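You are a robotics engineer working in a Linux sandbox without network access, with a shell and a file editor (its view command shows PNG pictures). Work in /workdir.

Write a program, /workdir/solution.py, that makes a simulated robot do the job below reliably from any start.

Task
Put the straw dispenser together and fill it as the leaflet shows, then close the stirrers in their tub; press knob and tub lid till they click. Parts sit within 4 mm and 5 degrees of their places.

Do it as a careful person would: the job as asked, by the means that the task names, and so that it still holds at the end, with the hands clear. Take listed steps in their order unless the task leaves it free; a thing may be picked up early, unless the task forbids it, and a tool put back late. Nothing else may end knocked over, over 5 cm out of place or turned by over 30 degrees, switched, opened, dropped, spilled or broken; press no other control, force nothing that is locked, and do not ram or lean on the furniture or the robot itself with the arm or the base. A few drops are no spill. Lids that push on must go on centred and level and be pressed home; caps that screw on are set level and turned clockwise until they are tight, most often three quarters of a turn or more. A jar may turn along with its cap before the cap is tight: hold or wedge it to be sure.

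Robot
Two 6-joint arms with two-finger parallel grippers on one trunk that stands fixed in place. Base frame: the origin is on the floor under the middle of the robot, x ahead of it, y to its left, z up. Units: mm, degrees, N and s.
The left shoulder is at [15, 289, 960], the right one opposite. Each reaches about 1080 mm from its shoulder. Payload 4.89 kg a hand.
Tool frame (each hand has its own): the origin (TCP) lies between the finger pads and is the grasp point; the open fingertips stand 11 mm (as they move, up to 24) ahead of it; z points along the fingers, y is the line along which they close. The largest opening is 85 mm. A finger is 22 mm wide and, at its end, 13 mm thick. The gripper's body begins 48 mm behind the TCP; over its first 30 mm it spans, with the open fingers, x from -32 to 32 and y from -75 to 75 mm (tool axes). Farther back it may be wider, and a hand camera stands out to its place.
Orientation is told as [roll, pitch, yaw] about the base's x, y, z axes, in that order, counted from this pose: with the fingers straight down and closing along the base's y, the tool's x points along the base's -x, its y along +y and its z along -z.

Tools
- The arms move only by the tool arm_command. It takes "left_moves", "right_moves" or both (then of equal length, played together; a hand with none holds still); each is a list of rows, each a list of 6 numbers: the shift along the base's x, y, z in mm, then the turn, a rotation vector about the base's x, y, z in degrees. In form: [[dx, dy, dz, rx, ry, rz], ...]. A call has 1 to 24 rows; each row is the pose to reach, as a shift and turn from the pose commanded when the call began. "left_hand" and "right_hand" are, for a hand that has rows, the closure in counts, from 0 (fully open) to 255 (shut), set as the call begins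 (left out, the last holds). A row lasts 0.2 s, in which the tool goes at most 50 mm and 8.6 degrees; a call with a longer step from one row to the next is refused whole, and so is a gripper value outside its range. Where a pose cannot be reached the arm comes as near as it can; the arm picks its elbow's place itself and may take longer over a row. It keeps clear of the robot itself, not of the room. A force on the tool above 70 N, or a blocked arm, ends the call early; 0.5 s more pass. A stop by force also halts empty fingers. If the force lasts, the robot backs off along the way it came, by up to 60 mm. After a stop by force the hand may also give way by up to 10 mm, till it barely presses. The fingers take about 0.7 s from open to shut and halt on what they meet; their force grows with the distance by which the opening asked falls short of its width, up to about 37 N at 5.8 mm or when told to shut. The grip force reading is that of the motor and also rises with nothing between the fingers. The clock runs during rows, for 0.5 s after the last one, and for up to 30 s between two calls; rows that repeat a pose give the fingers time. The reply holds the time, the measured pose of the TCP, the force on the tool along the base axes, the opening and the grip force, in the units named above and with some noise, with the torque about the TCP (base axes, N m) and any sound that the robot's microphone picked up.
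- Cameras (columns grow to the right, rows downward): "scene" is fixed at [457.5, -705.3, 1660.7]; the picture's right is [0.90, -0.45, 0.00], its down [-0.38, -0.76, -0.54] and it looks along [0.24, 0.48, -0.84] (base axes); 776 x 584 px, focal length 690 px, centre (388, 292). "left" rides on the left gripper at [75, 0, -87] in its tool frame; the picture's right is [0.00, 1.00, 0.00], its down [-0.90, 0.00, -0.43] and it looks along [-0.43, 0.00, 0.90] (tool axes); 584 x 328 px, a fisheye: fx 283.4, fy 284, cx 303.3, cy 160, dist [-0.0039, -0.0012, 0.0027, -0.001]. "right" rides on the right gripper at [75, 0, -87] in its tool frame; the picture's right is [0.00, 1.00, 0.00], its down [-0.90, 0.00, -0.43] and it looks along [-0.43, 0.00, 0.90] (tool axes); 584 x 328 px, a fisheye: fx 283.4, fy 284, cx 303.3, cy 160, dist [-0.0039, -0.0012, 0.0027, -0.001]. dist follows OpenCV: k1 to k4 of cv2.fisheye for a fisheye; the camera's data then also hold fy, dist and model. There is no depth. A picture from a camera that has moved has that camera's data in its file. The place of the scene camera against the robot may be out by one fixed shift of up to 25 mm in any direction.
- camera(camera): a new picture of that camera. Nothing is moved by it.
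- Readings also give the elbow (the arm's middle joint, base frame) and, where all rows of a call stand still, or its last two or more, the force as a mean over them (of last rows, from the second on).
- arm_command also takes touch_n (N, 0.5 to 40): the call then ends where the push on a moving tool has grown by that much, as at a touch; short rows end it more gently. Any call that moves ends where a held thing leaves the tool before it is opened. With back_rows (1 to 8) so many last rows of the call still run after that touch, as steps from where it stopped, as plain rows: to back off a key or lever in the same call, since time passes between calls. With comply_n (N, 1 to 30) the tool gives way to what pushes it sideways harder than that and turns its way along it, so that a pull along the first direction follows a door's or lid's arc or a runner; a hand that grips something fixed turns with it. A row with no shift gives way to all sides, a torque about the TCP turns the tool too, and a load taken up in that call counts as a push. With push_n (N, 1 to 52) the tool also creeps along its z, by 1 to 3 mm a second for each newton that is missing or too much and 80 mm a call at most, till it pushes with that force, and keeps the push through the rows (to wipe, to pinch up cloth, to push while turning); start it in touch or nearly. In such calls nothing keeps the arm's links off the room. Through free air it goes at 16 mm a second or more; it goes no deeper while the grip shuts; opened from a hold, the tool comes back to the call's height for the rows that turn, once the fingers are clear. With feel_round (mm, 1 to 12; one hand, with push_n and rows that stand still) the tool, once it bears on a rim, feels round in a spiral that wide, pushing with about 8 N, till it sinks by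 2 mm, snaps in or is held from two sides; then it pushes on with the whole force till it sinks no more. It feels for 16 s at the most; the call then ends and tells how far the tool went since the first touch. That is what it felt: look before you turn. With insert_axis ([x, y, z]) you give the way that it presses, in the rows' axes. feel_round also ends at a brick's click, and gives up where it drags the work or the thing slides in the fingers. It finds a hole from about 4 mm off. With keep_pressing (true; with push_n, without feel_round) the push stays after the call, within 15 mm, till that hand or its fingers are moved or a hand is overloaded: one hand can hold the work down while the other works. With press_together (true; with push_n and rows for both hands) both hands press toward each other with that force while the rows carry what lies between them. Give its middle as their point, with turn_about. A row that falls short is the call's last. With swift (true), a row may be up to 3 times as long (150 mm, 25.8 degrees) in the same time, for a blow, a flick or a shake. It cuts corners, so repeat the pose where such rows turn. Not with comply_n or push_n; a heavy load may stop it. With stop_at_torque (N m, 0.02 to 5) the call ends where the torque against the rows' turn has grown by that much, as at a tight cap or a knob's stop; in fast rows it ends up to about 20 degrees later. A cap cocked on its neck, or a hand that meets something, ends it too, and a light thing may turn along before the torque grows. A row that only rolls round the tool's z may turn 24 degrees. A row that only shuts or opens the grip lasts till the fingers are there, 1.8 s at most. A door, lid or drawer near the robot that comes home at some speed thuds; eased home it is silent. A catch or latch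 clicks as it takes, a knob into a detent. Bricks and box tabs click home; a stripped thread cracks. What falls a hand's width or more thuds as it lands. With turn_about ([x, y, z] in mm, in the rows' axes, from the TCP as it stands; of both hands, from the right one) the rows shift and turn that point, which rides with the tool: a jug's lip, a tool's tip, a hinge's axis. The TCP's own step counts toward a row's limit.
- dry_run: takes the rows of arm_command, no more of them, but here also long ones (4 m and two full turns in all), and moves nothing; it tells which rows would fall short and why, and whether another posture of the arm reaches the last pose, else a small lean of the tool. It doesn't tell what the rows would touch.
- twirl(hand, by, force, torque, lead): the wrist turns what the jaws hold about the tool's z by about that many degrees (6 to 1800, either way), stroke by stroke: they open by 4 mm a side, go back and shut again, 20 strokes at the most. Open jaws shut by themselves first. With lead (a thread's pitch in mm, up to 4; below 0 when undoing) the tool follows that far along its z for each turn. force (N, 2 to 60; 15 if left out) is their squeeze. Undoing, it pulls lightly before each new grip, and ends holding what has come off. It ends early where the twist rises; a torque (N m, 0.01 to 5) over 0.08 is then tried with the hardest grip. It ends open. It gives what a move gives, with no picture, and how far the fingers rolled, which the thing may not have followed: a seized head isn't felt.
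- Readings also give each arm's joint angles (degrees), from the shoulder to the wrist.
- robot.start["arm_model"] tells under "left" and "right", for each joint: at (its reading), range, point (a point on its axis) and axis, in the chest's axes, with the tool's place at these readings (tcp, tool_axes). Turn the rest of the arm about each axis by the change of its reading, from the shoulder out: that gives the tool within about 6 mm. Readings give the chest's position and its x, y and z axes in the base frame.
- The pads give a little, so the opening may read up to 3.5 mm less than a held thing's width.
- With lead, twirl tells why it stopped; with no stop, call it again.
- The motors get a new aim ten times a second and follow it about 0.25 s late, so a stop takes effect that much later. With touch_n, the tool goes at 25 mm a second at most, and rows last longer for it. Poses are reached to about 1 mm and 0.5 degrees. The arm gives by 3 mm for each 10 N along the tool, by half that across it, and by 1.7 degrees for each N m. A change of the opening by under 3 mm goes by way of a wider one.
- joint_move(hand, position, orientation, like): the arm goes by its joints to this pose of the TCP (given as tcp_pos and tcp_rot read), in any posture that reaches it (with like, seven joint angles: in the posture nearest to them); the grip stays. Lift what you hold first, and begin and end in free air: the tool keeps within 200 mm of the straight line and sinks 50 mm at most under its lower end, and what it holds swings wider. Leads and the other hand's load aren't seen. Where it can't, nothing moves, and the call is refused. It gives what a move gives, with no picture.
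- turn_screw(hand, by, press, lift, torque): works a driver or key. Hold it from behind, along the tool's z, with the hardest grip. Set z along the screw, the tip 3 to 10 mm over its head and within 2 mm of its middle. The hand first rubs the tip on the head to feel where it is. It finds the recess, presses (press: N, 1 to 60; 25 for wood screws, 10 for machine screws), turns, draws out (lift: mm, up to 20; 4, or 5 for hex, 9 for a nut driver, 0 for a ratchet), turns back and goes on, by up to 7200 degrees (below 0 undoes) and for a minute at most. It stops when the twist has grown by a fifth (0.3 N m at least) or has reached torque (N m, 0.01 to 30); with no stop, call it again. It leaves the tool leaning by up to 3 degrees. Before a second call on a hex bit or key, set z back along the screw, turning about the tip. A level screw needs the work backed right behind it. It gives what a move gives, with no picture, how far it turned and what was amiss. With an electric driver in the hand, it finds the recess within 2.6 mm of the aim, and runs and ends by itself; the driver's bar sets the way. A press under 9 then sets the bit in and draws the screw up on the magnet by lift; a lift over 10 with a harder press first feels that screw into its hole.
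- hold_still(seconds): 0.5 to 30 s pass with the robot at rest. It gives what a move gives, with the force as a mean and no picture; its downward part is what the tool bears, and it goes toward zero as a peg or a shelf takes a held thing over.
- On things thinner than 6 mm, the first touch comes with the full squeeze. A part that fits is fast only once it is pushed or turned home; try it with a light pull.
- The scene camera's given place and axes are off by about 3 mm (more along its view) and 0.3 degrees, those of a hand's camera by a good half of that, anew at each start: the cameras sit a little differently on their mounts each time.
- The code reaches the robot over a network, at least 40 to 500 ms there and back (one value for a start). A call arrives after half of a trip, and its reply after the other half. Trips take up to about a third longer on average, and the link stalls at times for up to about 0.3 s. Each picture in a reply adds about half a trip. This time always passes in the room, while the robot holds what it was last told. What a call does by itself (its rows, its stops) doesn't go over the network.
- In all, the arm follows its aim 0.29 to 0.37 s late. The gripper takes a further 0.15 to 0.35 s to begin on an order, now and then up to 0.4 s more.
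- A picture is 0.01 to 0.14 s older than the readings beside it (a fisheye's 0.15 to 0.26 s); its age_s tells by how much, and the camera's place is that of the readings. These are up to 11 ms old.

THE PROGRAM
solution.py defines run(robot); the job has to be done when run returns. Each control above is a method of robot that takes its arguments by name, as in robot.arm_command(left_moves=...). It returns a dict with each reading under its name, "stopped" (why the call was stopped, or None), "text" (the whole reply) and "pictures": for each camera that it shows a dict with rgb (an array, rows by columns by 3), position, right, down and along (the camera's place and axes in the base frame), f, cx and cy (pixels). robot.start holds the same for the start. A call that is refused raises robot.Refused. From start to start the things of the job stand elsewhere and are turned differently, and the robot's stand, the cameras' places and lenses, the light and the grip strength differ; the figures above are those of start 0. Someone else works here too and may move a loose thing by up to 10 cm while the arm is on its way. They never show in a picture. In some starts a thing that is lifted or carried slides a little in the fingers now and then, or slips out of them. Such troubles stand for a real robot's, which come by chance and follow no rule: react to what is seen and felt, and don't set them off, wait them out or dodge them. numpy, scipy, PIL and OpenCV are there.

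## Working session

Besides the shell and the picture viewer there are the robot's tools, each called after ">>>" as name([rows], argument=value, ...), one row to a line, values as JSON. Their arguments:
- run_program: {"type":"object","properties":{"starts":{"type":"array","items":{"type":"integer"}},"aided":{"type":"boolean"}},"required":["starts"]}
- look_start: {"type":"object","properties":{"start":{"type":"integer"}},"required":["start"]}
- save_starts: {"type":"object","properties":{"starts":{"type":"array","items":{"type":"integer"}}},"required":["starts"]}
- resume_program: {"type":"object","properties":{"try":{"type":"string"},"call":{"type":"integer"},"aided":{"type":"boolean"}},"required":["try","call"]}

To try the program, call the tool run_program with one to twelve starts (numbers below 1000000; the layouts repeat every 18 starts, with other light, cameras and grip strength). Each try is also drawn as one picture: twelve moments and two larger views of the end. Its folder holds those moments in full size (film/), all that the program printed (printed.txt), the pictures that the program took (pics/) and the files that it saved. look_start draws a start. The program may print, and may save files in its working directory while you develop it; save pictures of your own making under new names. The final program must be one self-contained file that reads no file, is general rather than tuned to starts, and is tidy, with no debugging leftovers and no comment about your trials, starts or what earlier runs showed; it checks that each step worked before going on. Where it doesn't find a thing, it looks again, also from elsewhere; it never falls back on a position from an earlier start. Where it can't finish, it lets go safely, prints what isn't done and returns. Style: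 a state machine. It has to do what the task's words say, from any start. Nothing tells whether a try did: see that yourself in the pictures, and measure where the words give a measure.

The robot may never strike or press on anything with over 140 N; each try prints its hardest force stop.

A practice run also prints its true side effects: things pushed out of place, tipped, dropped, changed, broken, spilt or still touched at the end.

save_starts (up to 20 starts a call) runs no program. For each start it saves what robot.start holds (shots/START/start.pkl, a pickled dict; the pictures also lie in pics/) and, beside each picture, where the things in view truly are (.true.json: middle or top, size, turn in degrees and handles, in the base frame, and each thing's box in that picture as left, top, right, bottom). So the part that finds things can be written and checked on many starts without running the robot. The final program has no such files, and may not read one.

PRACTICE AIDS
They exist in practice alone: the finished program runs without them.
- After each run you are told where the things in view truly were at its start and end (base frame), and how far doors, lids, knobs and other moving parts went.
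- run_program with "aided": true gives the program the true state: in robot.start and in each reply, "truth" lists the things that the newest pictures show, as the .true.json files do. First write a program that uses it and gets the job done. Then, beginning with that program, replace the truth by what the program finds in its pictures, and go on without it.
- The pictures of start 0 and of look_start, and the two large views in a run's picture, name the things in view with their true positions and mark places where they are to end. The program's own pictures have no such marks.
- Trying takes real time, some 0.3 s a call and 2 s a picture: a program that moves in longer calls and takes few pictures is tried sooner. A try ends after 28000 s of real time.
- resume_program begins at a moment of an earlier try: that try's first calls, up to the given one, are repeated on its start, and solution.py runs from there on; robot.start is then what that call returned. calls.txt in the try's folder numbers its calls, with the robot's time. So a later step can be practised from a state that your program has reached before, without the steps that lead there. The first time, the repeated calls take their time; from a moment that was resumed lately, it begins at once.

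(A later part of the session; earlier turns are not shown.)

```bash
cd /workdir; cat src/30_vision.py
```

```text
# ---------------------------------------------------------------- seeing

def sample(image, uv):
    uv = (uv - 0.5).astype(np.float32)
    return cv2.remap(image, uv[..., 0], uv[..., 1], cv2.INTER_LINEAR, borderMode=cv2.BORDER_REPLICATE)


def hidden(points, eye, solids):
    """Which points have one of the solids between them and the eye."""
    if not solids:
        return np.zeros(len(points), bool)
    frames, halves = (np.array(column) for column in zip(*solids))
    start = frames[:, :3, :3].transpose(0, 2, 1) @ (np.c_[points.T, eye] - frames[:, :3, 3:])
    start, ray, halves = start[..., :-1], start[..., -1:] - start[..., :-1] + 1e-9, halves[..., None] - 0.6
    enter, leave = (-halves - start) / ray, (halves - start) / ray
    near, far = np.minimum(enter, leave).max(1), np.maximum(enter, leave).min(1)
    return np.any((far > np.maximum(near, 0)) & (near < 1), 0)


class Lens:
    """What is learnt about a hand camera: the colour of white and the error of its mount."""

    def __init__(self):
        self.white = None
        self.mount = np.zeros(6)
        self.certainty = np.diag(1 / np.array([2, 2, 2, 0.25, 0.25, 0.25]) ** 2)


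class View:
    """A hand camera's picture, with the parts that the gripper hides masked."""

    def __init__(self, picture, lens, tool, opening, others=()):
        self.lens, self.tool, self.others = lens, tool, list(others)
        self.given = shift(*picture["position"])
        self.given[:3, :3] = np.c_[picture["right"], picture["down"], picture["along"]]
        self.focal = np.array([picture["f"], picture.get("fy", picture["f"])])
        self.centre = np.array([picture["cx"], picture["cy"]])
        self.dist = np.r_[np.asarray(picture["dist"])[::-1], 1]
        rgb = picture["rgb"].astype(np.float32)
        self.free = self.unmasked(rgb.shape[:2], opening)
        if lens.white is None:
            pixels = rgb[self.free > 0]
            low, high = np.percentile(pixels.sum(1), [72, 92])
            lens.white = np.median(pixels[(pixels.sum(1) >= low) & (pixels.sum(1) <= high)], 0)
        self.image = cv2.GaussianBlur(rgb / lens.white, (0, 0), 0.6)

    @property
    def frame(self):
        return self.given @ twist(self.lens.mount)

    def project(self, points):
        local = place(inv(self.frame), points)
        radius = np.hypot(local[..., 0], local[..., 1]) + 1e-9
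        angle = np.minimum(np.arctan2(radius, local[..., 2]), 1.5)
        return self.centre + self.focal * local[..., :2] * (angle * np.polyval(self.dist, angle ** 2) / radius)[..., None]

    def unmasked(self, size, opening):
        rows, columns = np.mgrid[:size[0], :size[1]]
        free = (norm((np.dstack([columns, rows]) - self.centre) / self.focal) < 0.97).astype(np.uint8)
        for solid in hand_solids(opening)[:11]:
            uv = self.project(place(self.tool, wire([solid], 12)))
            cv2.fillConvexPoly(free, cv2.convexHull(uv.astype(np.int32)), 0)
        return cv2.erode(free, np.ones((11, 11), np.uint8), borderValue=0).astype(np.float32)

    def displaced(self, T):
        """The same camera, moved by T."""
        view = copy.copy(self)
        view.given, view.tool = T @ self.given, T @ self.tool
        return view

    def edges(self, shape, T, blockers=(), outline=None):
        """The outline of a shape at pose T as far as this view can show it, in base coordinates."""
        eye = self.frame[:3, 3]
        rows = (outline or shape.outline)(place(inv(T), eye))
        if not len(rows):
            return rows
        rows = np.c_[place(T, rows[:, :3]), rows[:, 3:6] @ T[:3, :3].T, place(T, rows[:, 6:9]), rows[:, 9:]]
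        solids = list(blockers) + self.others + moved(T, shape.hiders)
        clear = sample(self.free, self.project(rows[None, :, :3]))[0] > 0.9
        end_on = norm(np.cross(rows[:, 3:6], unit(rows[:, :3] - eye))) < 0.25
        return rows[clear & ~end_on & ~hidden(rows[:, :3], eye, solids)]

    def normals(self, rows):
        """Picture points of edge rows with their tangents and inward normals."""
        uv = self.project(rows[..., :3])
        tangent = unit(self.project(rows[..., :3] + 0.1 * rows[..., 3:6]) - uv)
        normal = tangent[..., ::-1] * [-1, 1]
        inwards = np.sum((self.project(rows[..., :3] + 0.1 * unit(rows[..., 6:9] - rows[..., :3])) - uv) * normal, -1)
        return uv, tangent, normal * np.where(inwards < 0, -1, 1)[..., None]

    def leverage(self, rows, frame):
        """By how many pixels each edge point moves along its normal for the six freedoms of a frame."""
        uv, _, normal = self.normals(rows)
        slope = np.stack([np.sum((self.project(rows[:, :3] + 0.1 * e) - uv) * normal, 1) for e in np.eye(3)], 1) * 10
        torque = np.radians(np.cross(rows[:, :3] - frame[:3, 3], slope))
        return np.c_[slope @ frame[:3, :3], torque @ frame[:3, :3]]


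def response(step, colour):
    """How well steps in the picture agree with the expected colour steps."""
    return np.where(np.any(colour != 0, -1), np.sum(step * colour, -1), norm(step) / np.sqrt(3))


def tinted(pixels, colour):
    """How far (0 to 1) pixels have the colour that is expected on the inner side of their edge."""
    excess = np.where(colour.max(-1) < 0, 0.62 - pixels.max(-1), np.sum((pixels - 0.5) * colour, -1))
    return np.where(colour.any(-1), np.clip(excess / 0.14, 0, 1), 1)


def match_edges(view, rows, reach):
    """For each edge point the offset, in pixels along its normal, of the likeliest step, and its strength."""
    uv, tangent, normal = view.normals(rows)
    offsets = np.arange(-reach - 1, reach + 1.01, 0.25)
    across = uv[:, None] + offsets[:, None] * normal[:, None]
    profile = np.mean([sample(view.image, across + k * tangent[:, None]) for k in (-1.5, 0, 1.5)], 0)
    slope = response(profile[:, 4:] - profile[:, :-4], rows[:, None, 9:]) / (0.3 + 0.7 * profile.mean((1, 2))[:, None])
    offsets = offsets[3:-3]
    before, here, after = slope[:, :-2], slope[:, 1:-1], slope[:, 2:]
    peak = (here >= after) & (here > before) & (here > 0.012)
    merit = np.where(peak, np.sqrt(np.abs(here)) * np.exp(-(offsets / reach) ** 2), 0)
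    best = np.arange(len(rows)), merit.argmax(1)
    offset = offsets[best[1]] + 0.125 * (before - after)[best] / np.minimum((before - 2 * here + after)[best], -1e-9)
    return uv, normal, np.where(peak[best], offset, reach), np.where(peak[best], here[best], 0)


class Fit:
    """A pose, and the share of the outline that the pictures bear out."""

    def __init__(self, pose, agreeing, count):
        self.pose, self.share, self.merit = pose, agreeing / (count + 3), agreeing - 0.4 * count


CLOSE = (5, 3.5, 2.5, 2, 1.5, 1.5)
ROUGH = (8, 5, 3.5, 2.5, 2, 2)


def refine(shape, guess, views, play, blockers=(), reaches=CLOSE, pivot=np.eye(4), start=None, calibrate=False):
    """Fit a shape's pose to the edges in some views. play: how far each of its six freedoms, taken about the
    pivot, may be off. With calibrate, the mounts of the cameras are fitted along with it."""
    lenses = list({id(view.lens): view.lens for view in views}.values()) if calibrate else []
    mounts = [lens.mount.copy() for lens in lenses]
    prior = np.zeros((6 + 6 * len(lenses),) * 2)
    prior[:6, :6] = np.diag(1 / np.maximum(play, 1e-3) ** 2)
    for k, lens in enumerate(lenses, 1):
        prior[6 * k:6 * k + 6, 6 * k:6 * k + 6] = lens.certainty
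    T = guess if start is None else start
    for reach in reaches:
        errors = [step_between(np.eye(4), inv(guess @ pivot) @ T @ pivot)] + [a.mount - b for a, b in zip(lenses, mounts)]
        information, pull, agreeing, count = prior.copy(), -prior @ np.concatenate(errors), 0, 0
        for view in views:
            rows = view.edges(shape, T, blockers)
            if not len(rows):
                continue
            uv, normal, offset, strength = match_edges(view, rows, reach)
            jacobian = np.hstack([view.leverage(rows, T @ pivot)]
                                 + [-view.leverage(rows, view.frame) * (lens is view.lens) for lens in lenses])
            weight = np.minimum(strength / 0.06, 1) / (1 + (offset / (0.3 * reach)) ** 2)
            information += jacobian.T @ (jacobian * weight[:, None])
            pull += jacobian.T @ (offset * weight)
            tint = tinted(sample(view.image, (uv + (offset[:, None] + 2) * normal)[None])[0], rows[:, 9:])
            agreeing += np.sum((np.abs(offset) < 0.7 * reach) * np.minimum(strength / 0.025, 1) * tint)
            count += len(rows)
        change = np.linalg.solve(information, pull)
        T = T @ pivot @ twist(change[:6]) @ inv(pivot)
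        for k, lens in enumerate(lenses, 1):
            lens.mount = lens.mount + change[6 * k:6 * k + 6]
    covariance = np.linalg.inv(information)
    for k, lens in enumerate(lenses, 1):
        lens.certainty = np.linalg.inv(covariance[6 * k:6 * k + 6, 6 * k:6 * k + 6])
    return Fit(T, agreeing, count)


def evidence(shape, T, views, blockers):
    """How clearly the views show the piece that tells one end of a shape from the other."""
    total = 0
    for view in views if shape.telltale else ():
        rows = view.edges(shape, T, blockers, shape.telltale)
        if len(rows):
            _, _, offset, strength = match_edges(view, rows, 2.5)
            total += np.sum(np.minimum(strength, 0.2) * (np.abs(offset) < 1.5))
    return total


def refine_either_way(shape, guess, views, blockers=(), reaches=CLOSE):
    """The best of the fits from a guess and from the poses that look much like it."""
    fits = [refine(shape, guess, views, shape.play_at(guess), blockers, reaches)]
    for T in () if shape.toppled(guess) else shape.lookalikes:
        fits.append(refine(shape, fits[0].pose @ T, views, shape.play, blockers, reaches))
    return max(fits, key=lambda fit: fit.merit + 100 * evidence(shape, fit.pose, views, blockers))


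def scatter(shape, guess, views, play, blockers=(), pivot=np.eye(4)):
    """Try many poses around a guess, closing in on the one whose outline lies best on edges."""
    random = np.random.default_rng(0)
    best, play, frame = np.zeros(6), np.asarray(play, float), guess @ pivot
    for width, blur, tries in ((1.0, 4.0, 1500), (0.35, 2.5, 500), (0.15, 1.5, 400), (0.06, 1.0, 300)):
        trials = best + random.normal(size=(tries, 6)) * play * width
        trials[0] = best
        spin = frame[:3, :3] @ Rotation.from_rotvec(trials[:, 3:], degrees=True).as_matrix()
        origin, back = place(frame, trials[:, :3])[:, None], inv(frame @ twist(best))
        score = -0.02 * np.sum((trials / np.maximum(play, 1e-3)) ** 2, 1)
        for view in views:
            rows = view.edges(shape, frame @ twist(best) @ inv(pivot), blockers)
            rows = rows[::len(rows) // 90 + 1]
            if not len(rows):
                continue
            local = place(back, rows[:, :3]), rows[:, 3:6] @ back[:3, :3].T, place(back, rows[:, 6:9])
            points, directions, inside = (vectors @ spin.transpose(0, 2, 1) for vectors in local)
            uv, _, normal = view.normals(np.concatenate([points + origin, directions, inside + origin], -1))
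            image = cv2.GaussianBlur(view.image, (0, 0), 0.6 * blur)
            inner, outer = sample(image, uv + blur * normal), sample(image, uv - blur * normal)
            contrast = response(inner - outer, rows[:, 9:]) / (0.3 + 0.35 * (inner + outer).mean(-1))
            score += np.mean(np.tanh(contrast / 0.25) * sample(view.free, uv), 1) / len(views)
        best = trials[score.argmax()]
    return frame @ twist(best) @ inv(pivot)


def track(shape, guess, views, play, leeway, blockers=(), pivot=np.eye(4)):
    """Fit a shape at its expected pose, or within the wider leeway where that agrees clearly better."""
    near = refine(shape, guess, views, play, blockers, pivot=pivot)
    start = scatter(shape, guess, views, leeway, blockers, pivot)
    far = refine(shape, guess, views, leeway, blockers, pivot=pivot, start=start)
    return far if far.share > near.share + 0.08 else near


def search(shape, views, height, region, attitude=np.eye(4), yaws=None, keep=3, cell=2.5):
    """Look for a shape anywhere in a region (x0, x1, y0, y1), its origin at the given height.
    The outline is slid over views from above; returns (score, pose), the best first."""
    eye = place(inv(attitude), 2000 * Z)
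    rows = shape.outline(eye)
    rows = rows[~hidden(rows[:, :3], eye, shape.hiders)]
    points, inside = place(attitude, rows[:, :3]), place(attitude, rows[:, 6:9])
    normal = np.cross(rows[:, 3:6] @ attitude[:3, :3].T, Z)
    level = norm(normal) > 0.4
    normal = unit(normal) * np.where(np.sum(normal * (inside - points), 1) < 0, -1, 1)[:, None]
    points, normal, colours = points[level], normal[level], rows[level, 9:]
    radius = norm(points[:, :2]).max()
    low = np.array(region[::2]) - radius - 4 * cell
    size = [fft.next_fast_len(int(n)) for n in (np.array(region[1::2]) + radius + 4 * cell - low) / cell]
    ground = np.stack(np.meshgrid(*(a + cell * np.arange(n) for a, n in zip(low, size)), indexing="ij"), -1)
    kinds = np.c_[np.round(points[:, 2] / max(12, np.ptp(points[:, 2]) / 8)), colours]
    layers = []
    for kind in np.unique(kinds, axis=0):
        members = (kinds == kind).all(1)
        plane = np.dstack([ground, np.full(size, height + points[members, 2].mean())])
        total, weights = 0, 1e-3
        for view in views:
            uv = view.project(plane)
            flat = cv2.GaussianBlur(sample(view.image, uv), (0, 0), 0.8)
            dx, dy = np.gradient(flat, axis=(0, 1))
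            gradient = (dx + 1j * dy) / (0.3 + 0.7 * flat.mean(-1, keepdims=True))
            if kind[1:].any():
                field = gradient @ kind[1:]
                field *= cv2.dilate(tinted(flat, kind[1:]), np.ones((5, 5))) / (np.abs(field) + 0.05)
            else:
                field = np.mean(gradient ** 2, -1)
                field = field / (np.abs(field) + 0.02 ** 2)
            ray = view.frame[:3, 3] - plane
            weight = sample(view.free, uv) * (np.abs(ray[..., 2]) / norm(ray)) ** 6
            total, weights = total + weight * field, weights + weight
        layers.append((members, 1 if kind[1:].any() else 2, fft.fft2((total / weights).astype(np.complex64))))
    if yaws is None:
        period = 360 if shape.toppled(attitude) else 180 if shape.two_ended else max(shape.period, 1)
        yaws = np.arange(0, period, np.degrees(min(2.2 * cell / radius, 0.2)))
    best, best_yaw = np.full(size, -1.0), np.zeros(size)
    for yaw in yaws:
        spin, spectrum = np.exp(1j * np.radians(yaw)), 0
        for members, power, layer in layers:
            spots = (points[members, 0] + 1j * points[members, 1]) * spin / cell
            kernel = np.zeros(size, np.complex64)
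            np.add.at(kernel, (np.round(spots.real).astype(int), np.round(spots.imag).astype(int)),
                      ((normal[members, 0] + 1j * normal[members, 1]) * spin) ** power)
            spectrum = spectrum + layer * fft.fft2(kernel).conj()
        score = fft.ifft2(spectrum).real / len(points)
        best_yaw[score > best] = yaw
        best = np.maximum(best, score)
    best[((ground < region[::2]) | (ground > region[1::2])).any(-1)] = -1
    found = []
    for _ in range(keep):
        peak = np.unravel_index(best.argmax(), size)
        T = shift(*ground[peak], height) @ turn(z=best_yaw[peak]) @ attitude
        found.append((best[peak], T))
        offset = (ground - ground[peak]) @ turn(z=best_yaw[peak])[:2, :2]
        best[(np.abs(offset) < np.maximum(0.9 * np.abs(points[:, :2]).max(0), 9)).all(-1)] = -1
    return found


def find(shape, views, region, blockers=(), keep=4, yaws=None, hints=(), fallen=False):
    """Fits of a shape at different places in a region that no blocker takes up, the most convincing first."""
    postures = [(np.eye(4), level) for level in shape.levels] + ([shape.fallen[:2]] if fallen and shape.fallen else [])
    guesses, fits = [(0.2, T) for T in hints], []
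    for attitude, level in postures:
        guesses += search(shape, views, level, region, attitude, yaws, keep, 2.5 if shape.radius < 150 else 4)
    for score, T in guesses:
        fit = refine_either_way(shape, T, views, blockers, ROUGH)
        if not blockers or gap(moved(fit.pose, shape.solids), blockers) > -6:
            fits.append((fit.share + 0.7 * score, fit))
    distinct = []
    for _, fit in sorted(fits, key=lambda pair: -pair[0]):
        level_with = (moved(raised(other.pose, fit.pose[2, 3] - other.pose[2, 3]), shape.solids) for other in distinct)
        if all(gap(moved(fit.pose, shape.solids), solids) > 3 for solids in level_with):
            distinct.append(fit)
    return distinct
```

```bash
cd /workdir; cat src/40_arm.py src/50_cell.py
```

```text
# ---------------------------------------------------------------- arms

JOINT_RANGE = np.array([[-170, 170], [-95, 112], [14, 164], [-66, 273], [20, 160], [-175, 175]], float)
SHOULDER = np.array([60.0, -420.0, 960.0])
MIRRORS = {"right": np.eye(4), "left": np.diag([1.0, -1, 1, 1])}


def joints_for(side, T):
    """Joint angles (elbow up, wrist over the tool) for a tool pose; None out of reach."""
    T = MIRRORS[side] @ T
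    x, z = T[:3, 0], T[:3, 2]
    wrist = T[:3, 3] - 242 * z - SHOULDER
    distance = np.hypot(*wrist[:2])
    if distance < 200:
        return None
    pan = np.arctan2(wrist[1], wrist[0]) - np.arcsin(134 / distance)
    ahead, aside = np.array([np.cos(pan), np.sin(pan), 0]), np.array([-np.sin(pan), np.cos(pan), 0])
    link = unit(np.cross(z, aside))
    out, up = (wrist - 100 * link) @ ahead, (wrist - 100 * link)[2]
    cos = (out ** 2 + up ** 2 - 425 ** 2 - 392 ** 2) / (2 * 425 * 392)
    if abs(cos) > 1:
        return None
    elbow = np.arccos(cos)
    lift = np.arctan2(out, up) - np.arctan2(392 * np.sin(elbow), 425 + 392 * cos)
    q = np.degrees([pan, lift, elbow, lift + elbow + np.arctan2(link[2], link @ ahead),
                    np.arccos(z @ aside), np.arctan2(np.cross(x, link) @ z, -link @ x)])
    return q if np.all((q > JOINT_RANGE[:, 0] + 2) & (q < JOINT_RANGE[:, 1] - 2)) else None


def arm_frames(side, q):
    """Frames at the elbow, the three wrist joints and the tool."""
    elbow = shift(*SHOULDER) @ turn(z=q[0]) @ turn(y=q[1]) @ shift(0, 7, 425)
    first = elbow @ turn(y=q[2]) @ shift(z=392)
    second = first @ turn(y=-q[3]) @ shift(y=127)
    third = second @ shift(x=100) @ turn(x=90 - q[4])
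    tool = third @ turn(z=-q[5]) @ shift(z=-242) @ DOWN
    return [MIRRORS[side] @ frame @ MIRRORS[side] for frame in (elbow, first, second, third, tool)]


def arm_solids(side, q):
    """Solids that hold the upper arm, the forearm and the wrist."""
    elbow, first, second, third, _ = arm_frames(side, q)
    out = MIRRORS[side][1, 1]
    return [box((-58, -115 + 75 * out, -270), (58, 115 + 75 * out, 58), elbow),
            box((-45, -45, -392), (45, 45, 0), first), box((-44, -60 + 25 * out, -44), (44, 60 + 25 * out, 44), first),
            box((-58, -44, -44), (58, 44, 44), second), box((-42, -42, -100), (42, 42, 58), third)]


def paced(poses, speed, spin=7.0):
    """Rows along a chain of poses: at most speed mm and spin degrees each, easing in and out."""
    steps = [step_between(a, b) for a, b in zip(poses, poses[1:])]
    lengths = np.array([max(norm(s[:3]) / speed, norm(s[3:]) / spin) + 1e-6 for s in steps])
    marks = np.r_[0, np.cumsum(lengths)]
    count = int(np.ceil(marks[-1])) + (2 if speed > 12 and marks[-1] > 0.5 else 0)
    rates = np.minimum(1, np.minimum(np.arange(count) + 1, count - np.arange(count)) / 3 + (speed <= 12))
    while rates.sum() < marks[-1]:
        rates = np.insert(rates, count // 2, 1)
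    rows = []
    for mark in np.cumsum(rates) / rates.sum() * marks[-1]:
        k = min(np.searchsorted(marks, mark) - 1, len(steps) - 1)
        rows.append(stepped(poses[k], steps[k] * (mark - marks[k]) / lengths[k]))
    return rows


class Arm:
    """One arm with its gripper and camera."""

    def __init__(self, cell, side):
        self.cell, self.side = cell, side
        self.lens = Lens()
        self.aim = self.tool
        self.load = None            # name of the held thing
        self.grasp = None           # the tool's pose in that thing's frame
        self.open_view = None       # some view with the fingers open, to plan others by

    def reading(self, name):
        return self.cell.readings[f"{self.side}_{name}"]

    @property
    def tool(self):
        T = shift(*self.reading("tcp_pos"))
        T[:3, :3] = Rotation.from_euler("xyz", self.reading("tcp_rot"), degrees=True).as_matrix()
        return T @ DOWN

    @property
    def opening(self):
        return float(np.clip(self.reading("opening"), 0, 85))

    @property
    def joints(self):
        return np.delete(self.reading("joint angles"), 2)

    @property
    def force(self):
        return np.array(self.cell.readings.get(f"{self.side}_mean force", self.reading("ft_force")))

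    @property
    def held(self):
        """The pose of the held thing."""
        return self.tool @ inv(self.grasp)

    @property
    def carried(self):
        """The solids of the held thing in the tool's frame."""
        return moved(inv(self.grasp), shape_of(self.load).solids) if self.load else []

    @property
    def solids(self):
        return moved(self.tool, hand_solids(round(self.opening))) + arm_solids(self.side, self.joints)

    def send(self, poses, width=None, **options):
        """One call. Returns why it was cut short, or None."""
        options[f"{self.side}_moves"] = [step_between(self.aim, T).tolist() for T in poses]
        if width is not None:
            options[f"{self.side}_hand"] = int(np.clip(round(255 - 3 * width), 0, 255))
        reply = self.cell.call("arm_command", **options)
        short = "short" in reply["text"] and not reply["stopped"]
        self.aim = self.tool if reply["stopped"] or short else poses[-1]
        return reply["stopped"] or ("fell short" if short else None)

    def follow(self, poses, speed=45, spin=7.0, width=None, rest=1):
        rows = paced([self.aim] + poses, speed, spin)
        rows += rows[-1:] * rest
        for k in range(0, len(rows), 24):
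            stopped = self.send(rows[k:k + 24], width)
            if stopped:
                raise Trouble(f"the {self.side} arm was stopped: {stopped}")

    def settle(self, T):
        """Go to a pose close by, and trim the aim if the tool comes to rest well off it."""
        for _ in range(3):
            self.follow([T], 12, rest=2)
            error = step_between(self.tool, T)
            if np.abs(error[:3]).max() < 0.65 and np.abs(error[3:]).max() < 0.4:
                break
            self.aim = stepped(T, -0.6 * error)

    def feel(self, T, force, speed=5):
        """Go straight to T, but stop at a touch. Returns how much of the way is left."""
        way = unit(T[:3, 3] - self.aim[:3, 3])
        rows = paced([self.aim, T], speed) + [T] * 2
        stopped = any(self.send(rows[k:k + 24], touch_n=force) for k in range(0, len(rows), 24))
        left = float((T[:3, 3] - self.tool[:3, 3]) @ way)
        if stopped:
            self.aim = shift(*-left * way) @ T
        return left

    def grip(self, width):
        self.send([self.aim] * 3, width)

    def look(self):
        picture = self.cell.robot.camera(camera=self.side)["pictures"][self.side]
        view = View(picture, self.lens, self.tool, round(self.opening), self.cell.other(self).solids)
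        if self.opening > 80:
            self.open_view = view
        return view


# ---------------------------------------------------------------- the room and ways through it

TABLE_TOP = box((300, -1200, 600), (1500, 1200, TABLE))
TRUNK = box((-250, -130, 0), (100, 130, 1100))
ROOM = [TABLE_TOP, TRUNK]
GRIP_PLAY = (2, 1, 1, 0.5, 0.7, 1)          # how far a held thing may be off, in the tool's frame
GRIP_LEEWAY = (7, 1, 7, 0.5, 7, 1)          # and how far once it has slid
OVER_ALL = TABLE + 142          # nothing loose on the table is taller


def shape_of(name):
    return SHAPES[name.split()[0]]


def shoulder(side):
    return place(MIRRORS[side], SHOULDER)


def strain(side, T):
    """A cost for being far from the shoulder, or near the end of the arm's reach or of the wrist's roll."""
    q = joints_for(side, T)
    return np.inf if q is None else 2 * max(0, 32 - q[2]) + max(0, abs(q[5]) - 155) + 0.01 * norm(T[:3, 3] - shoulder(side))


def within_reach(side, T, inwards=0):
    """Joint angles for the pose drawn towards the shoulder, at least by the given way, until it is reached with ease."""
    towards = unit((shoulder(side) - T[:3, 3]) * [1, 1, 0])
    for way in range(inwards, inwards + 300, 10):
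        q = joints_for(side, shift(*way * towards) @ T)
        if q is not None and (q[2] > 22 or way == 0):
            return q
    return None


def clearance(side, T, opening, obstacles, carried=()):
    q = joints_for(side, T)
    if q is None:
        return -99.0
    return gap(moved(T, hand_solids(round(opening)) + list(carried)) + arm_solids(side, q), obstacles)


def route(side, start, goal, opening, obstacles, carried=(), floor=OVER_ALL, margin=16):
    """Poses that lead up, across and down to the goal, no higher than need be; None if there is no way."""
    ends = [(T, clearance(side, T, opening, obstacles, carried)) for T in (start, goal)]

    def clear(T):
        wanted = min([margin] + [room - 1.5 + 0.12 * max(apart(T, end)[0] - 40, 0) for end, room in ends])
        return clearance(side, T, opening, obstacles, carried) >= wanted

    if joints_for(side, goal) is None:
        return None
    lowest = min(start[2, 3], goal[2, 3])
    if norm((goal - start)[:2, 3]) > 90:
        hanging = max(T[2, 3] - wire(moved(T, hand_solids(0)[:1] + list(carried)), 500)[:, 2].min() for T, _ in ends)
        lowest = max(lowest, floor + hanging)
    for level, inwards in sorted(itertools.product(range(0, 400, 20), (0, 60, 130, 220)), key=sum):
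        a, b = (within_reach(side, raised(T, max(0, lowest + level - T[2, 3])), inwards) for T, _ in ends)
        if a is None or b is None:
            continue
        across = np.linspace(a, b, int(np.abs((b - a) * [3, 3, 2, 1, 1, 1]).max() / 8) + 2)
        path = [arm_frames(side, q)[-1] for q in across] + [goal]
        if all(clear(T) for T in paced([start] + path, 25)[::-1]):
            return path
    return None


class Cell:
    """The robot, what is known about the things around it, and moves that keep clear of them."""

    def __init__(self, robot):
        self.robot, self.readings = robot, robot.start
        self.arms = {side: Arm(self, side) for side in MIRRORS}
        self.poses = {}             # things on the table, in the base frame
        self.fitted = {}            # parts that are in place, in the case's frame
        self.clicks = 0

    def call(self, name, **arguments):
        try:
            self.readings = getattr(self.robot, name)(**arguments)
        except self.robot.Refused as refusal:
            raise Trouble(f"a call was refused: {refusal}") from refusal
        self.clicks += bool(re.search("heard:.*(click|snap)", self.readings["text"]))
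        return self.readings

    def other(self, arm):
        return next(other for other in self.arms.values() if other is not arm)

    def solids(self, *without):
        things = dict(self.poses)
        if "case" in things:
            things.update({name: things["case"] @ T for name, T in self.fitted.items()})
        return [solid for name, T in things.items() if name not in without for solid in moved(T, shape_of(name).solids)]

    def blockers(self, *names):
        """What may hide these things from a camera, besides what is in them."""
        return self.solids(*names, "board 1", "board 2", *(self.fitted if "case" in names else ()))

    def shape(self, name):
        """A thing's shape; that of the case is partly hidden by what has been put into it."""
        shape = copy.copy(shape_of(name))
        if name == "case":
            shape.hiders = shape.hiders + [s for part, T in self.fitted.items() for s in moved(T, shape_of(part).solids)]
        return shape

    def obstacles(self, arm):
        other = self.other(arm)
        return self.solids() + ROOM + other.solids + moved(other.tool, other.carried)

    def route(self, arm, goal, opening, margin=16):
        floor = TABLE if arm.load == "case" else OVER_ALL
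        return route(arm.side, arm.aim, goal, opening, self.obstacles(arm), arm.carried, floor, margin)

    def travel(self, arm, goal, width=None):
        opening = max(arm.opening, width or 0)
        path = self.route(arm, goal, opening) or self.route(arm, goal, opening, margin=6)
        if path is None:
            raise Trouble(f"no clear way for the {arm.side} arm")
        pace = (18, 4) if arm.load == "case" else (36, 6.5) if arm.load else (48, 8.2)
        arm.follow(path, *pace, width, rest=2)
        if not arm.load:
            arm.aim = stepped(arm.aim, 0.3 * step_between(arm.aim, arm.tool))

    def park(self, arm):
        goal = shift(*place(MIRRORS[arm.side], np.array([480.0, -480, 1060])))
        if apart(arm.aim, goal)[0] > 20:
            self.travel(arm, goal @ turn(z=np.clip(heading(arm.aim @ DOWN), -100, 100)) @ DOWN)

    def view(self, arm, point, yaw, height, aside=0.0):
        """A picture of a point, taken with the TCP about that high over it and the picture's width across yaw."""
        self.park(self.other(arm))
        obstacles = self.obstacles(arm)
        outwards = np.cross(unit((point - shoulder(arm.side)) * [1, 1, 0]), Z)
        options = []
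        for tilt, higher, extra in itertools.product((0, 15, 30, 45), (0, 40, 90, 150), range(-135, 181, 45)):
            T = shift(*point) @ turn(*tilt * outwards) @ turn(z=yaw + extra) @ shift(15 + aside, 0, height + higher) @ DOWN
            q = joints_for(arm.side, T)
            if q is not None and q[2] > 20:
                cost = 2 * tilt + higher + 80 * abs(np.sin(np.radians(extra))) + 0.2 * np.abs(q - arm.joints).max()
                options.append((cost, T))
        for _, T in sorted(options, key=lambda option: option[0]):
            if clearance(arm.side, T, 85, obstacles) > 20 and self.route(arm, T, 85):
                self.travel(arm, T, 85)
                return arm.look()
        raise Trouble(f"the {arm.side} hand has no view of that place")

    def stand_by(self, holder, own_view, stops):
        """Bring the other hand to where its camera adds most to the holder's own view of its load,
        clear of the poses that the holder will pass. Returns whether there is such a place."""
        arm, shape, T = self.other(holder), shape_of(holder.load), holder.held
        obstacles, blockers = self.obstacles(arm), self.blockers() + holder.solids
        for U in stops:
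            obstacles += moved(U, hand_solids(85) + holder.carried) + arm_solids(holder.side, joints_for(holder.side, U))

        def information(view):
            rows = view.edges(shape, T, blockers if view is not own_view else ())
            leverage = view.leverage(rows, holder.tool)
            return leverage.T @ leverage

        known = information(own_view) + np.diag(1 / np.square(GRIP_LEEWAY))
        corners = place(inv(holder.grasp), shape.corners)
        weights = np.r_[1, 1, 1, np.radians(norm(np.cross(corners[:, None], np.eye(3))).max(0))] ** 2
        camera, options = place(inv(arm.open_view.tool), arm.open_view.frame[:3, 3]), []
        for yaw, tilt, distance in itertools.product(range(0, 360, 15), (45, 58, 70), (270, 340, 420)):
            sight = shift(*place(T, shape.middle)) @ turn(z=yaw) @ turn(y=-tilt) @ shift(z=distance)
            U = sight @ turn(y=24) @ DOWN @ shift(*-camera)
            if strain(arm.side, U) < 30 and clearance(arm.side, U, 85, obstacles) > 28:
                view = arm.open_view.displaced(U @ inv(arm.open_view.tool))
                view.others = []
                doubt = np.sqrt(np.diag(np.linalg.inv(known + information(view))) @ weights)
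                options.append((doubt + 0.04 * strain(arm.side, U), U))
        for _, U in sorted(options, key=lambda option: option[0])[:12]:
            if self.route(arm, U, 85):
                self.travel(arm, U, 85)
                return True
        return False
```

```bash
cd /workdir; cat src/60_parts.py
```

```text
# ---------------------------------------------------------------- how the parts are held and where they go

class Part:
    """width, opening: between the fingers while it is held, and while they come down around it.
    holds: (cost, place and attitude of the grip in the part's frame, how far the fingertips reach past it).
    seat: its place in the case's frame. entry: where it comes from. push: the force that tells it has arrived.
    nudge: by how much the aim is varied when it catches. drop: how far above its seat it may be let go.
    rest: where it comes to lie, if not at its seat. slack: how far from there it may be found."""

    def __init__(self, width, opening, holds, seat, entry, push=6, nudge=1.5, drop=0, squeeze=12, loosen=14,
                 rest=None, slack=(4, 4, 4, 5, 5, 5), clicks=False, dip=None):
        self.width, self.opening, self.squeeze, self.loosen, self.dip = width, opening, squeeze, loosen, dip
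        self.holds = sorted(((cost, T @ DOWN @ shift(z=depth - fingertip(width))) for cost, T, depth in holds),
                            key=lambda hold: hold[0])
        self.seat, self.entry, self.push, self.nudge, self.drop = seat, np.array(entry, float), push, nudge, drop
        self.rest, self.slack, self.clicks = seat if rest is None else rest, np.array(slack, float), clicks


# How a long part that barely fits is threaded in: its height over its seat and its pitch while one end feels for the
# side of the case, how far it feels, how far from that side it then keeps, and the force that tells of a catch.
Dip = collections.namedtuple("Dip", "height pitch reach play force")


def round_holds(height, depth, leans):
    return [(1.5 * abs(a), shift(z=height) @ turn(z=yaw) @ turn(y=a), depth) for yaw in range(0, 360, 30) for a in leans]


def spare_holds(height, depth, leans):
    """Slanting holds, by which a toppled part is taken up."""
    return [(100 + cost / 2, T, depth) for cost, T, _ in round_holds(height, depth, leans + tuple(-a for a in leans))]


def edge_holds(places, depth, leans):
    """Holds on an edge that runs along x; the hand may lean along it."""
    return [(cost + abs(a), shift(*point) @ turn(z=yaw) @ turn(y=a), depth - 0.1 * abs(a))
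            for cost, point, yaws in places for yaw in yaws for a in leans]


BOTH = (0, 180)
RING = shift(-173, 13, 8)
PARTS = {
    "case": Part(4, 26, edge_holds([(0, (-19, 53.8, 124.5), BOTH)], 38, (0, -15, 15)), np.eye(4), (0, 0, 18), push=16,
                 loosen=18),
    "trough": Part(3, 24, edge_holds([(0.3 * abs(abs(x) - 30), (x, -27.5, 12), [180 * (x > 0)]) for x in (-60, -30, 30, 60)]
                                     + [(12, (x, -27.5, 12), BOTH) for x in (-30, 0, 30)], 6, (0, -15, 15, -30, 30)),
                   shift(0, -57, 8) @ turn(x=5) @ shift(y=29), (0, 0, 128), push=5, nudge=2.5, loosen=12,
                   rest=shift(0, -30.5, 8)),
    "roller": Part(30, 39, [(15 - cant + abs(a), shift(-28 * way) @ turn(x=cant) @ turn(z=90 - 90 * way) @ turn(y=a), 6)
                            for cant in (15, 8, 0) for way in (1, -1) for a in (0, -15, 15)],
                   shift(z=44.5), (0, 0, 101), push=12, nudge=0.4, drop=28, loosen=5, dip=Dip(81.8, 2.5, 2, 0.2, 12)),
    "knob": Part(30, 44, [(a ** 2 / 16 + yaw / 20 + 2 * abs(cant), shift(3) @ turn(x=cant) @ turn(y=a) @ turn(z=yaw), depth)
                          for a, depth in ((12, 3.9), (20, 2.4), (50, 3)) for yaw in BOTH for cant in (0, -12, 12, -22, 22)],
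                 shift(132, 0, 46), (24, 0, 0), push=8, nudge=1, loosen=8, rest=shift(131.5, 0, 45), clicks=True),
    "window": Part(6, 26, edge_holds([(0, (-25, 0, 77.5), [0]), (0, (25, 0, 77.5), [180])], 18, (0, -15, 15)),
                   shift(0, -17.6, 40.6), (0, 0, 92), push=8, nudge=0.8, loosen=10, dip=Dip(84.7, 3.5, 6, 0.6, 2.2)),
    "straw": Part(10, 19, [(cost + abs(a), shift(-15 * way) @ turn(z=90 - 90 * way) @ turn(y=a), depth - 0.19 * abs(a))
                           for cost, depth in ((0, 5), (10, 3.5)) for way in (1, -1) for a in (0, -12, 12)],
                  shift(0, 18, 104), (0, 0, 38), push=4, squeeze=4, loosen=8, rest=shift(0, 10, 62),
                  slack=(14, 36, 20, 5, 8, 12)),
    "cover": Part(24, 50, [(cost + 25 * abs(np.cos(np.radians(heading(T)))), T, depth)
                           for cost, T, depth in round_holds(40.5, 9, (0, -15, 15, -25, 25))],
                  shift(0, 13.5, 113.5), (0, 0, 24), nudge=2),
    "tub": Part(50, 72, round_holds(104, 14, (0, -15, 15)) + spare_holds(98, 8, (30, 45, 60, 75)), RING, (0, 0, 42),
                push=5, squeeze=5),
    "bundle": Part(24, 46, round_holds(108, 8, (0, -12, 12)) + spare_holds(102, 2.5, (45, 58)),
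                   RING @ shift(z=4), (0, 0, 124), push=4, drop=34, loosen=6, slack=(16, 16, 5, 12, 12, 5)),
    "lid": Part(59, 76, round_holds(6, 3.5, (0,)), RING @ shift(z=111), (0, 0, 20), push=28, nudge=1,
                clicks=True),
}
ORDER = ["trough", "roller", "knob", "window", "straw 1", "straw 2", "straw 3", "straw 4", "cover", "tub", "bundle", "lid"]
APPROACH = shift(z=-45)


def part_of(name):
    return PARTS[name.split()[0]]


def seating(part, side, hold, case, obstacles):
    """The cost of setting a part in with this hold, and how far above its seat the hand has to let go."""
    seated = case @ part.seat @ hold
    entry = case @ shift(*part.entry) @ part.seat @ hold
    cost = max(strain(side, T) for T in (seated, entry, seated @ APPROACH))
    if cost < np.inf and clearance(side, entry, part.width, obstacles) > 4:
        for drop in range(0, part.drop + 1, 2):
            T = raised(seated, drop)
            room = min(clearance(side, U, part.width + part.loosen, obstacles) for U in (T, T @ APPROACH))
            if room > 1.5:
                return cost + drop + 3 * max(0, 8 - room), drop
    return np.inf, None


def picking(part, side, T, obstacles):
    """The cost of taking hold of a part with the tool at T, and how far the fingers can open there."""
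    cost = max(strain(side, U) for U in (T, T @ APPROACH, raised(T, 30)))
    for narrow, opening in enumerate((part.opening, part.width + 8, part.width + 4.5)) if cost < np.inf else ():
        room = min(clearance(side, U, opening, obstacles) for U in (T, T @ APPROACH))
        if room > 0.8 - 0.5 * narrow:
            return cost + 4 * max(0, 8 - room) + 40 * narrow, opening
        if room < -0.5 * (opening - part.width):
            break
    return np.inf, None


Plan = collections.namedtuple("Plan", "cost side pose hold opening drop", defaults=[None] * 5)


def plan(cell, name, case, gone=(), sides=tuple(MIRRORS)):
    """The easiest way to take a part from where it lies to its seat in a case at the given pose."""
    part, best = part_of(name), Plan(np.inf)
    obstacles = cell.solids(name, *gone) + ROOM
    twins, known = shape_of(name).twins(cell.poses[name]), {}
    for (cost, hold), side in itertools.product(part.holds, sides):
        if cost >= best.cost:
            break
        takes = []
        for T in twins:
            key = side, ((T @ hold).round(1) + 0).tobytes()
            if key not in known:
                known[key] = picking(part, side, T @ hold, obstacles)
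            if cost + known[key][0] < best.cost:
                takes.append((T, *known[key]))
        seat_cost, drop = seating(part, side, hold, case, obstacles) if takes else (np.inf, None)
        for T, pick_cost, opening in takes if seat_cost < np.inf else ():
            roll = abs(joints_for(side, T @ hold)[5] - joints_for(side, case @ part.seat @ hold)[5])
            total = cost + pick_cost + seat_cost + 0.05 * roll + 0.5 * lean(T @ hold @ DOWN) * shape_of(name).toppled(T)
            best = min(best, Plan(total, side, T, hold, opening, drop), key=lambda option: option.cost)
    return best


def effort(cell, names, case):
    """The cost of fitting these parts, one after the other, with the case at the given pose."""
    standing, cell.poses["case"] = cell.poses["case"], case
    total = 0
    for k in reversed(range(len(names))):
        total += plan(cell, names[k], case, names[:k]).cost if total < np.inf else 0
    cell.poses["case"] = standing
    return total


def stations(cell):
    """Free places for the case between the boards, the likeliest first: knob end to the right, ring to the left."""
    right, left = (cell.poses[name][:3, 3] for name in ("board 1", "board 2"))
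    bench = shift(*(right + left) / 2) @ turn(z=(heading(cell.poses["board 1"]) + 90) % 180 - 90)
    shape, others, places = SHAPES["case"], cell.solids("case", *cell.fitted), []
    for x, y, yaw in itertools.product(range(-120, 61, 30), range(-100, 101, 10), range(-180, 180, 10)):
        T = bench @ shift(x, y) @ turn(z=yaw) @ shift(*-shape.middle[:2])
        if place(inv(bench) @ T, shape.corners)[:, 0].min() > -185 and gap(moved(T, shape.solids[:2]), others) > 9:
            turned = apart(T, cell.poses["case"])[1]
            places.append((abs((yaw + 270) % 360 - 180) + 0.5 * turned + 0.2 * abs(x + 60) + 0.3 * abs(y), T))
    chosen = []
    for _, T in sorted(places, key=lambda option: option[0]):
        if all(sum(apart(T, U) * np.array([1, 2.5])) > 45 for U in chosen):
            chosen.append(T)
            yield T


def best_station(cell, names):
    """Where the case should stand for these parts; None if it is well where it is."""
    best, station, tried = effort(cell, names, cell.poses["case"]) - 100, None, 0
    for T in stations(cell) if best > 30 * len(names) else ():
        move = plan(cell, "case", T, cell.fitted)
        cost = move.cost + effort(cell, names, T) if move.cost < np.inf else np.inf
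        if cost < best:
            obstacles = cell.solids("case", *cell.fitted) + ROOM
            path = route(move.side, raised(move.pose @ move.hold, 18), raised(T @ move.hold, 18), 2, obstacles,
                         moved(inv(move.hold), SHAPES["case"].solids), TABLE)
            cost += max(U[2, 3] for U in path) - path[-1][2, 3] if path else np.inf
        if cost < best:
            best, station = cost, T
        tried += 1 if cost < np.inf else 0.1
        if tried > 6 and best < np.inf:
            break
    return station
```

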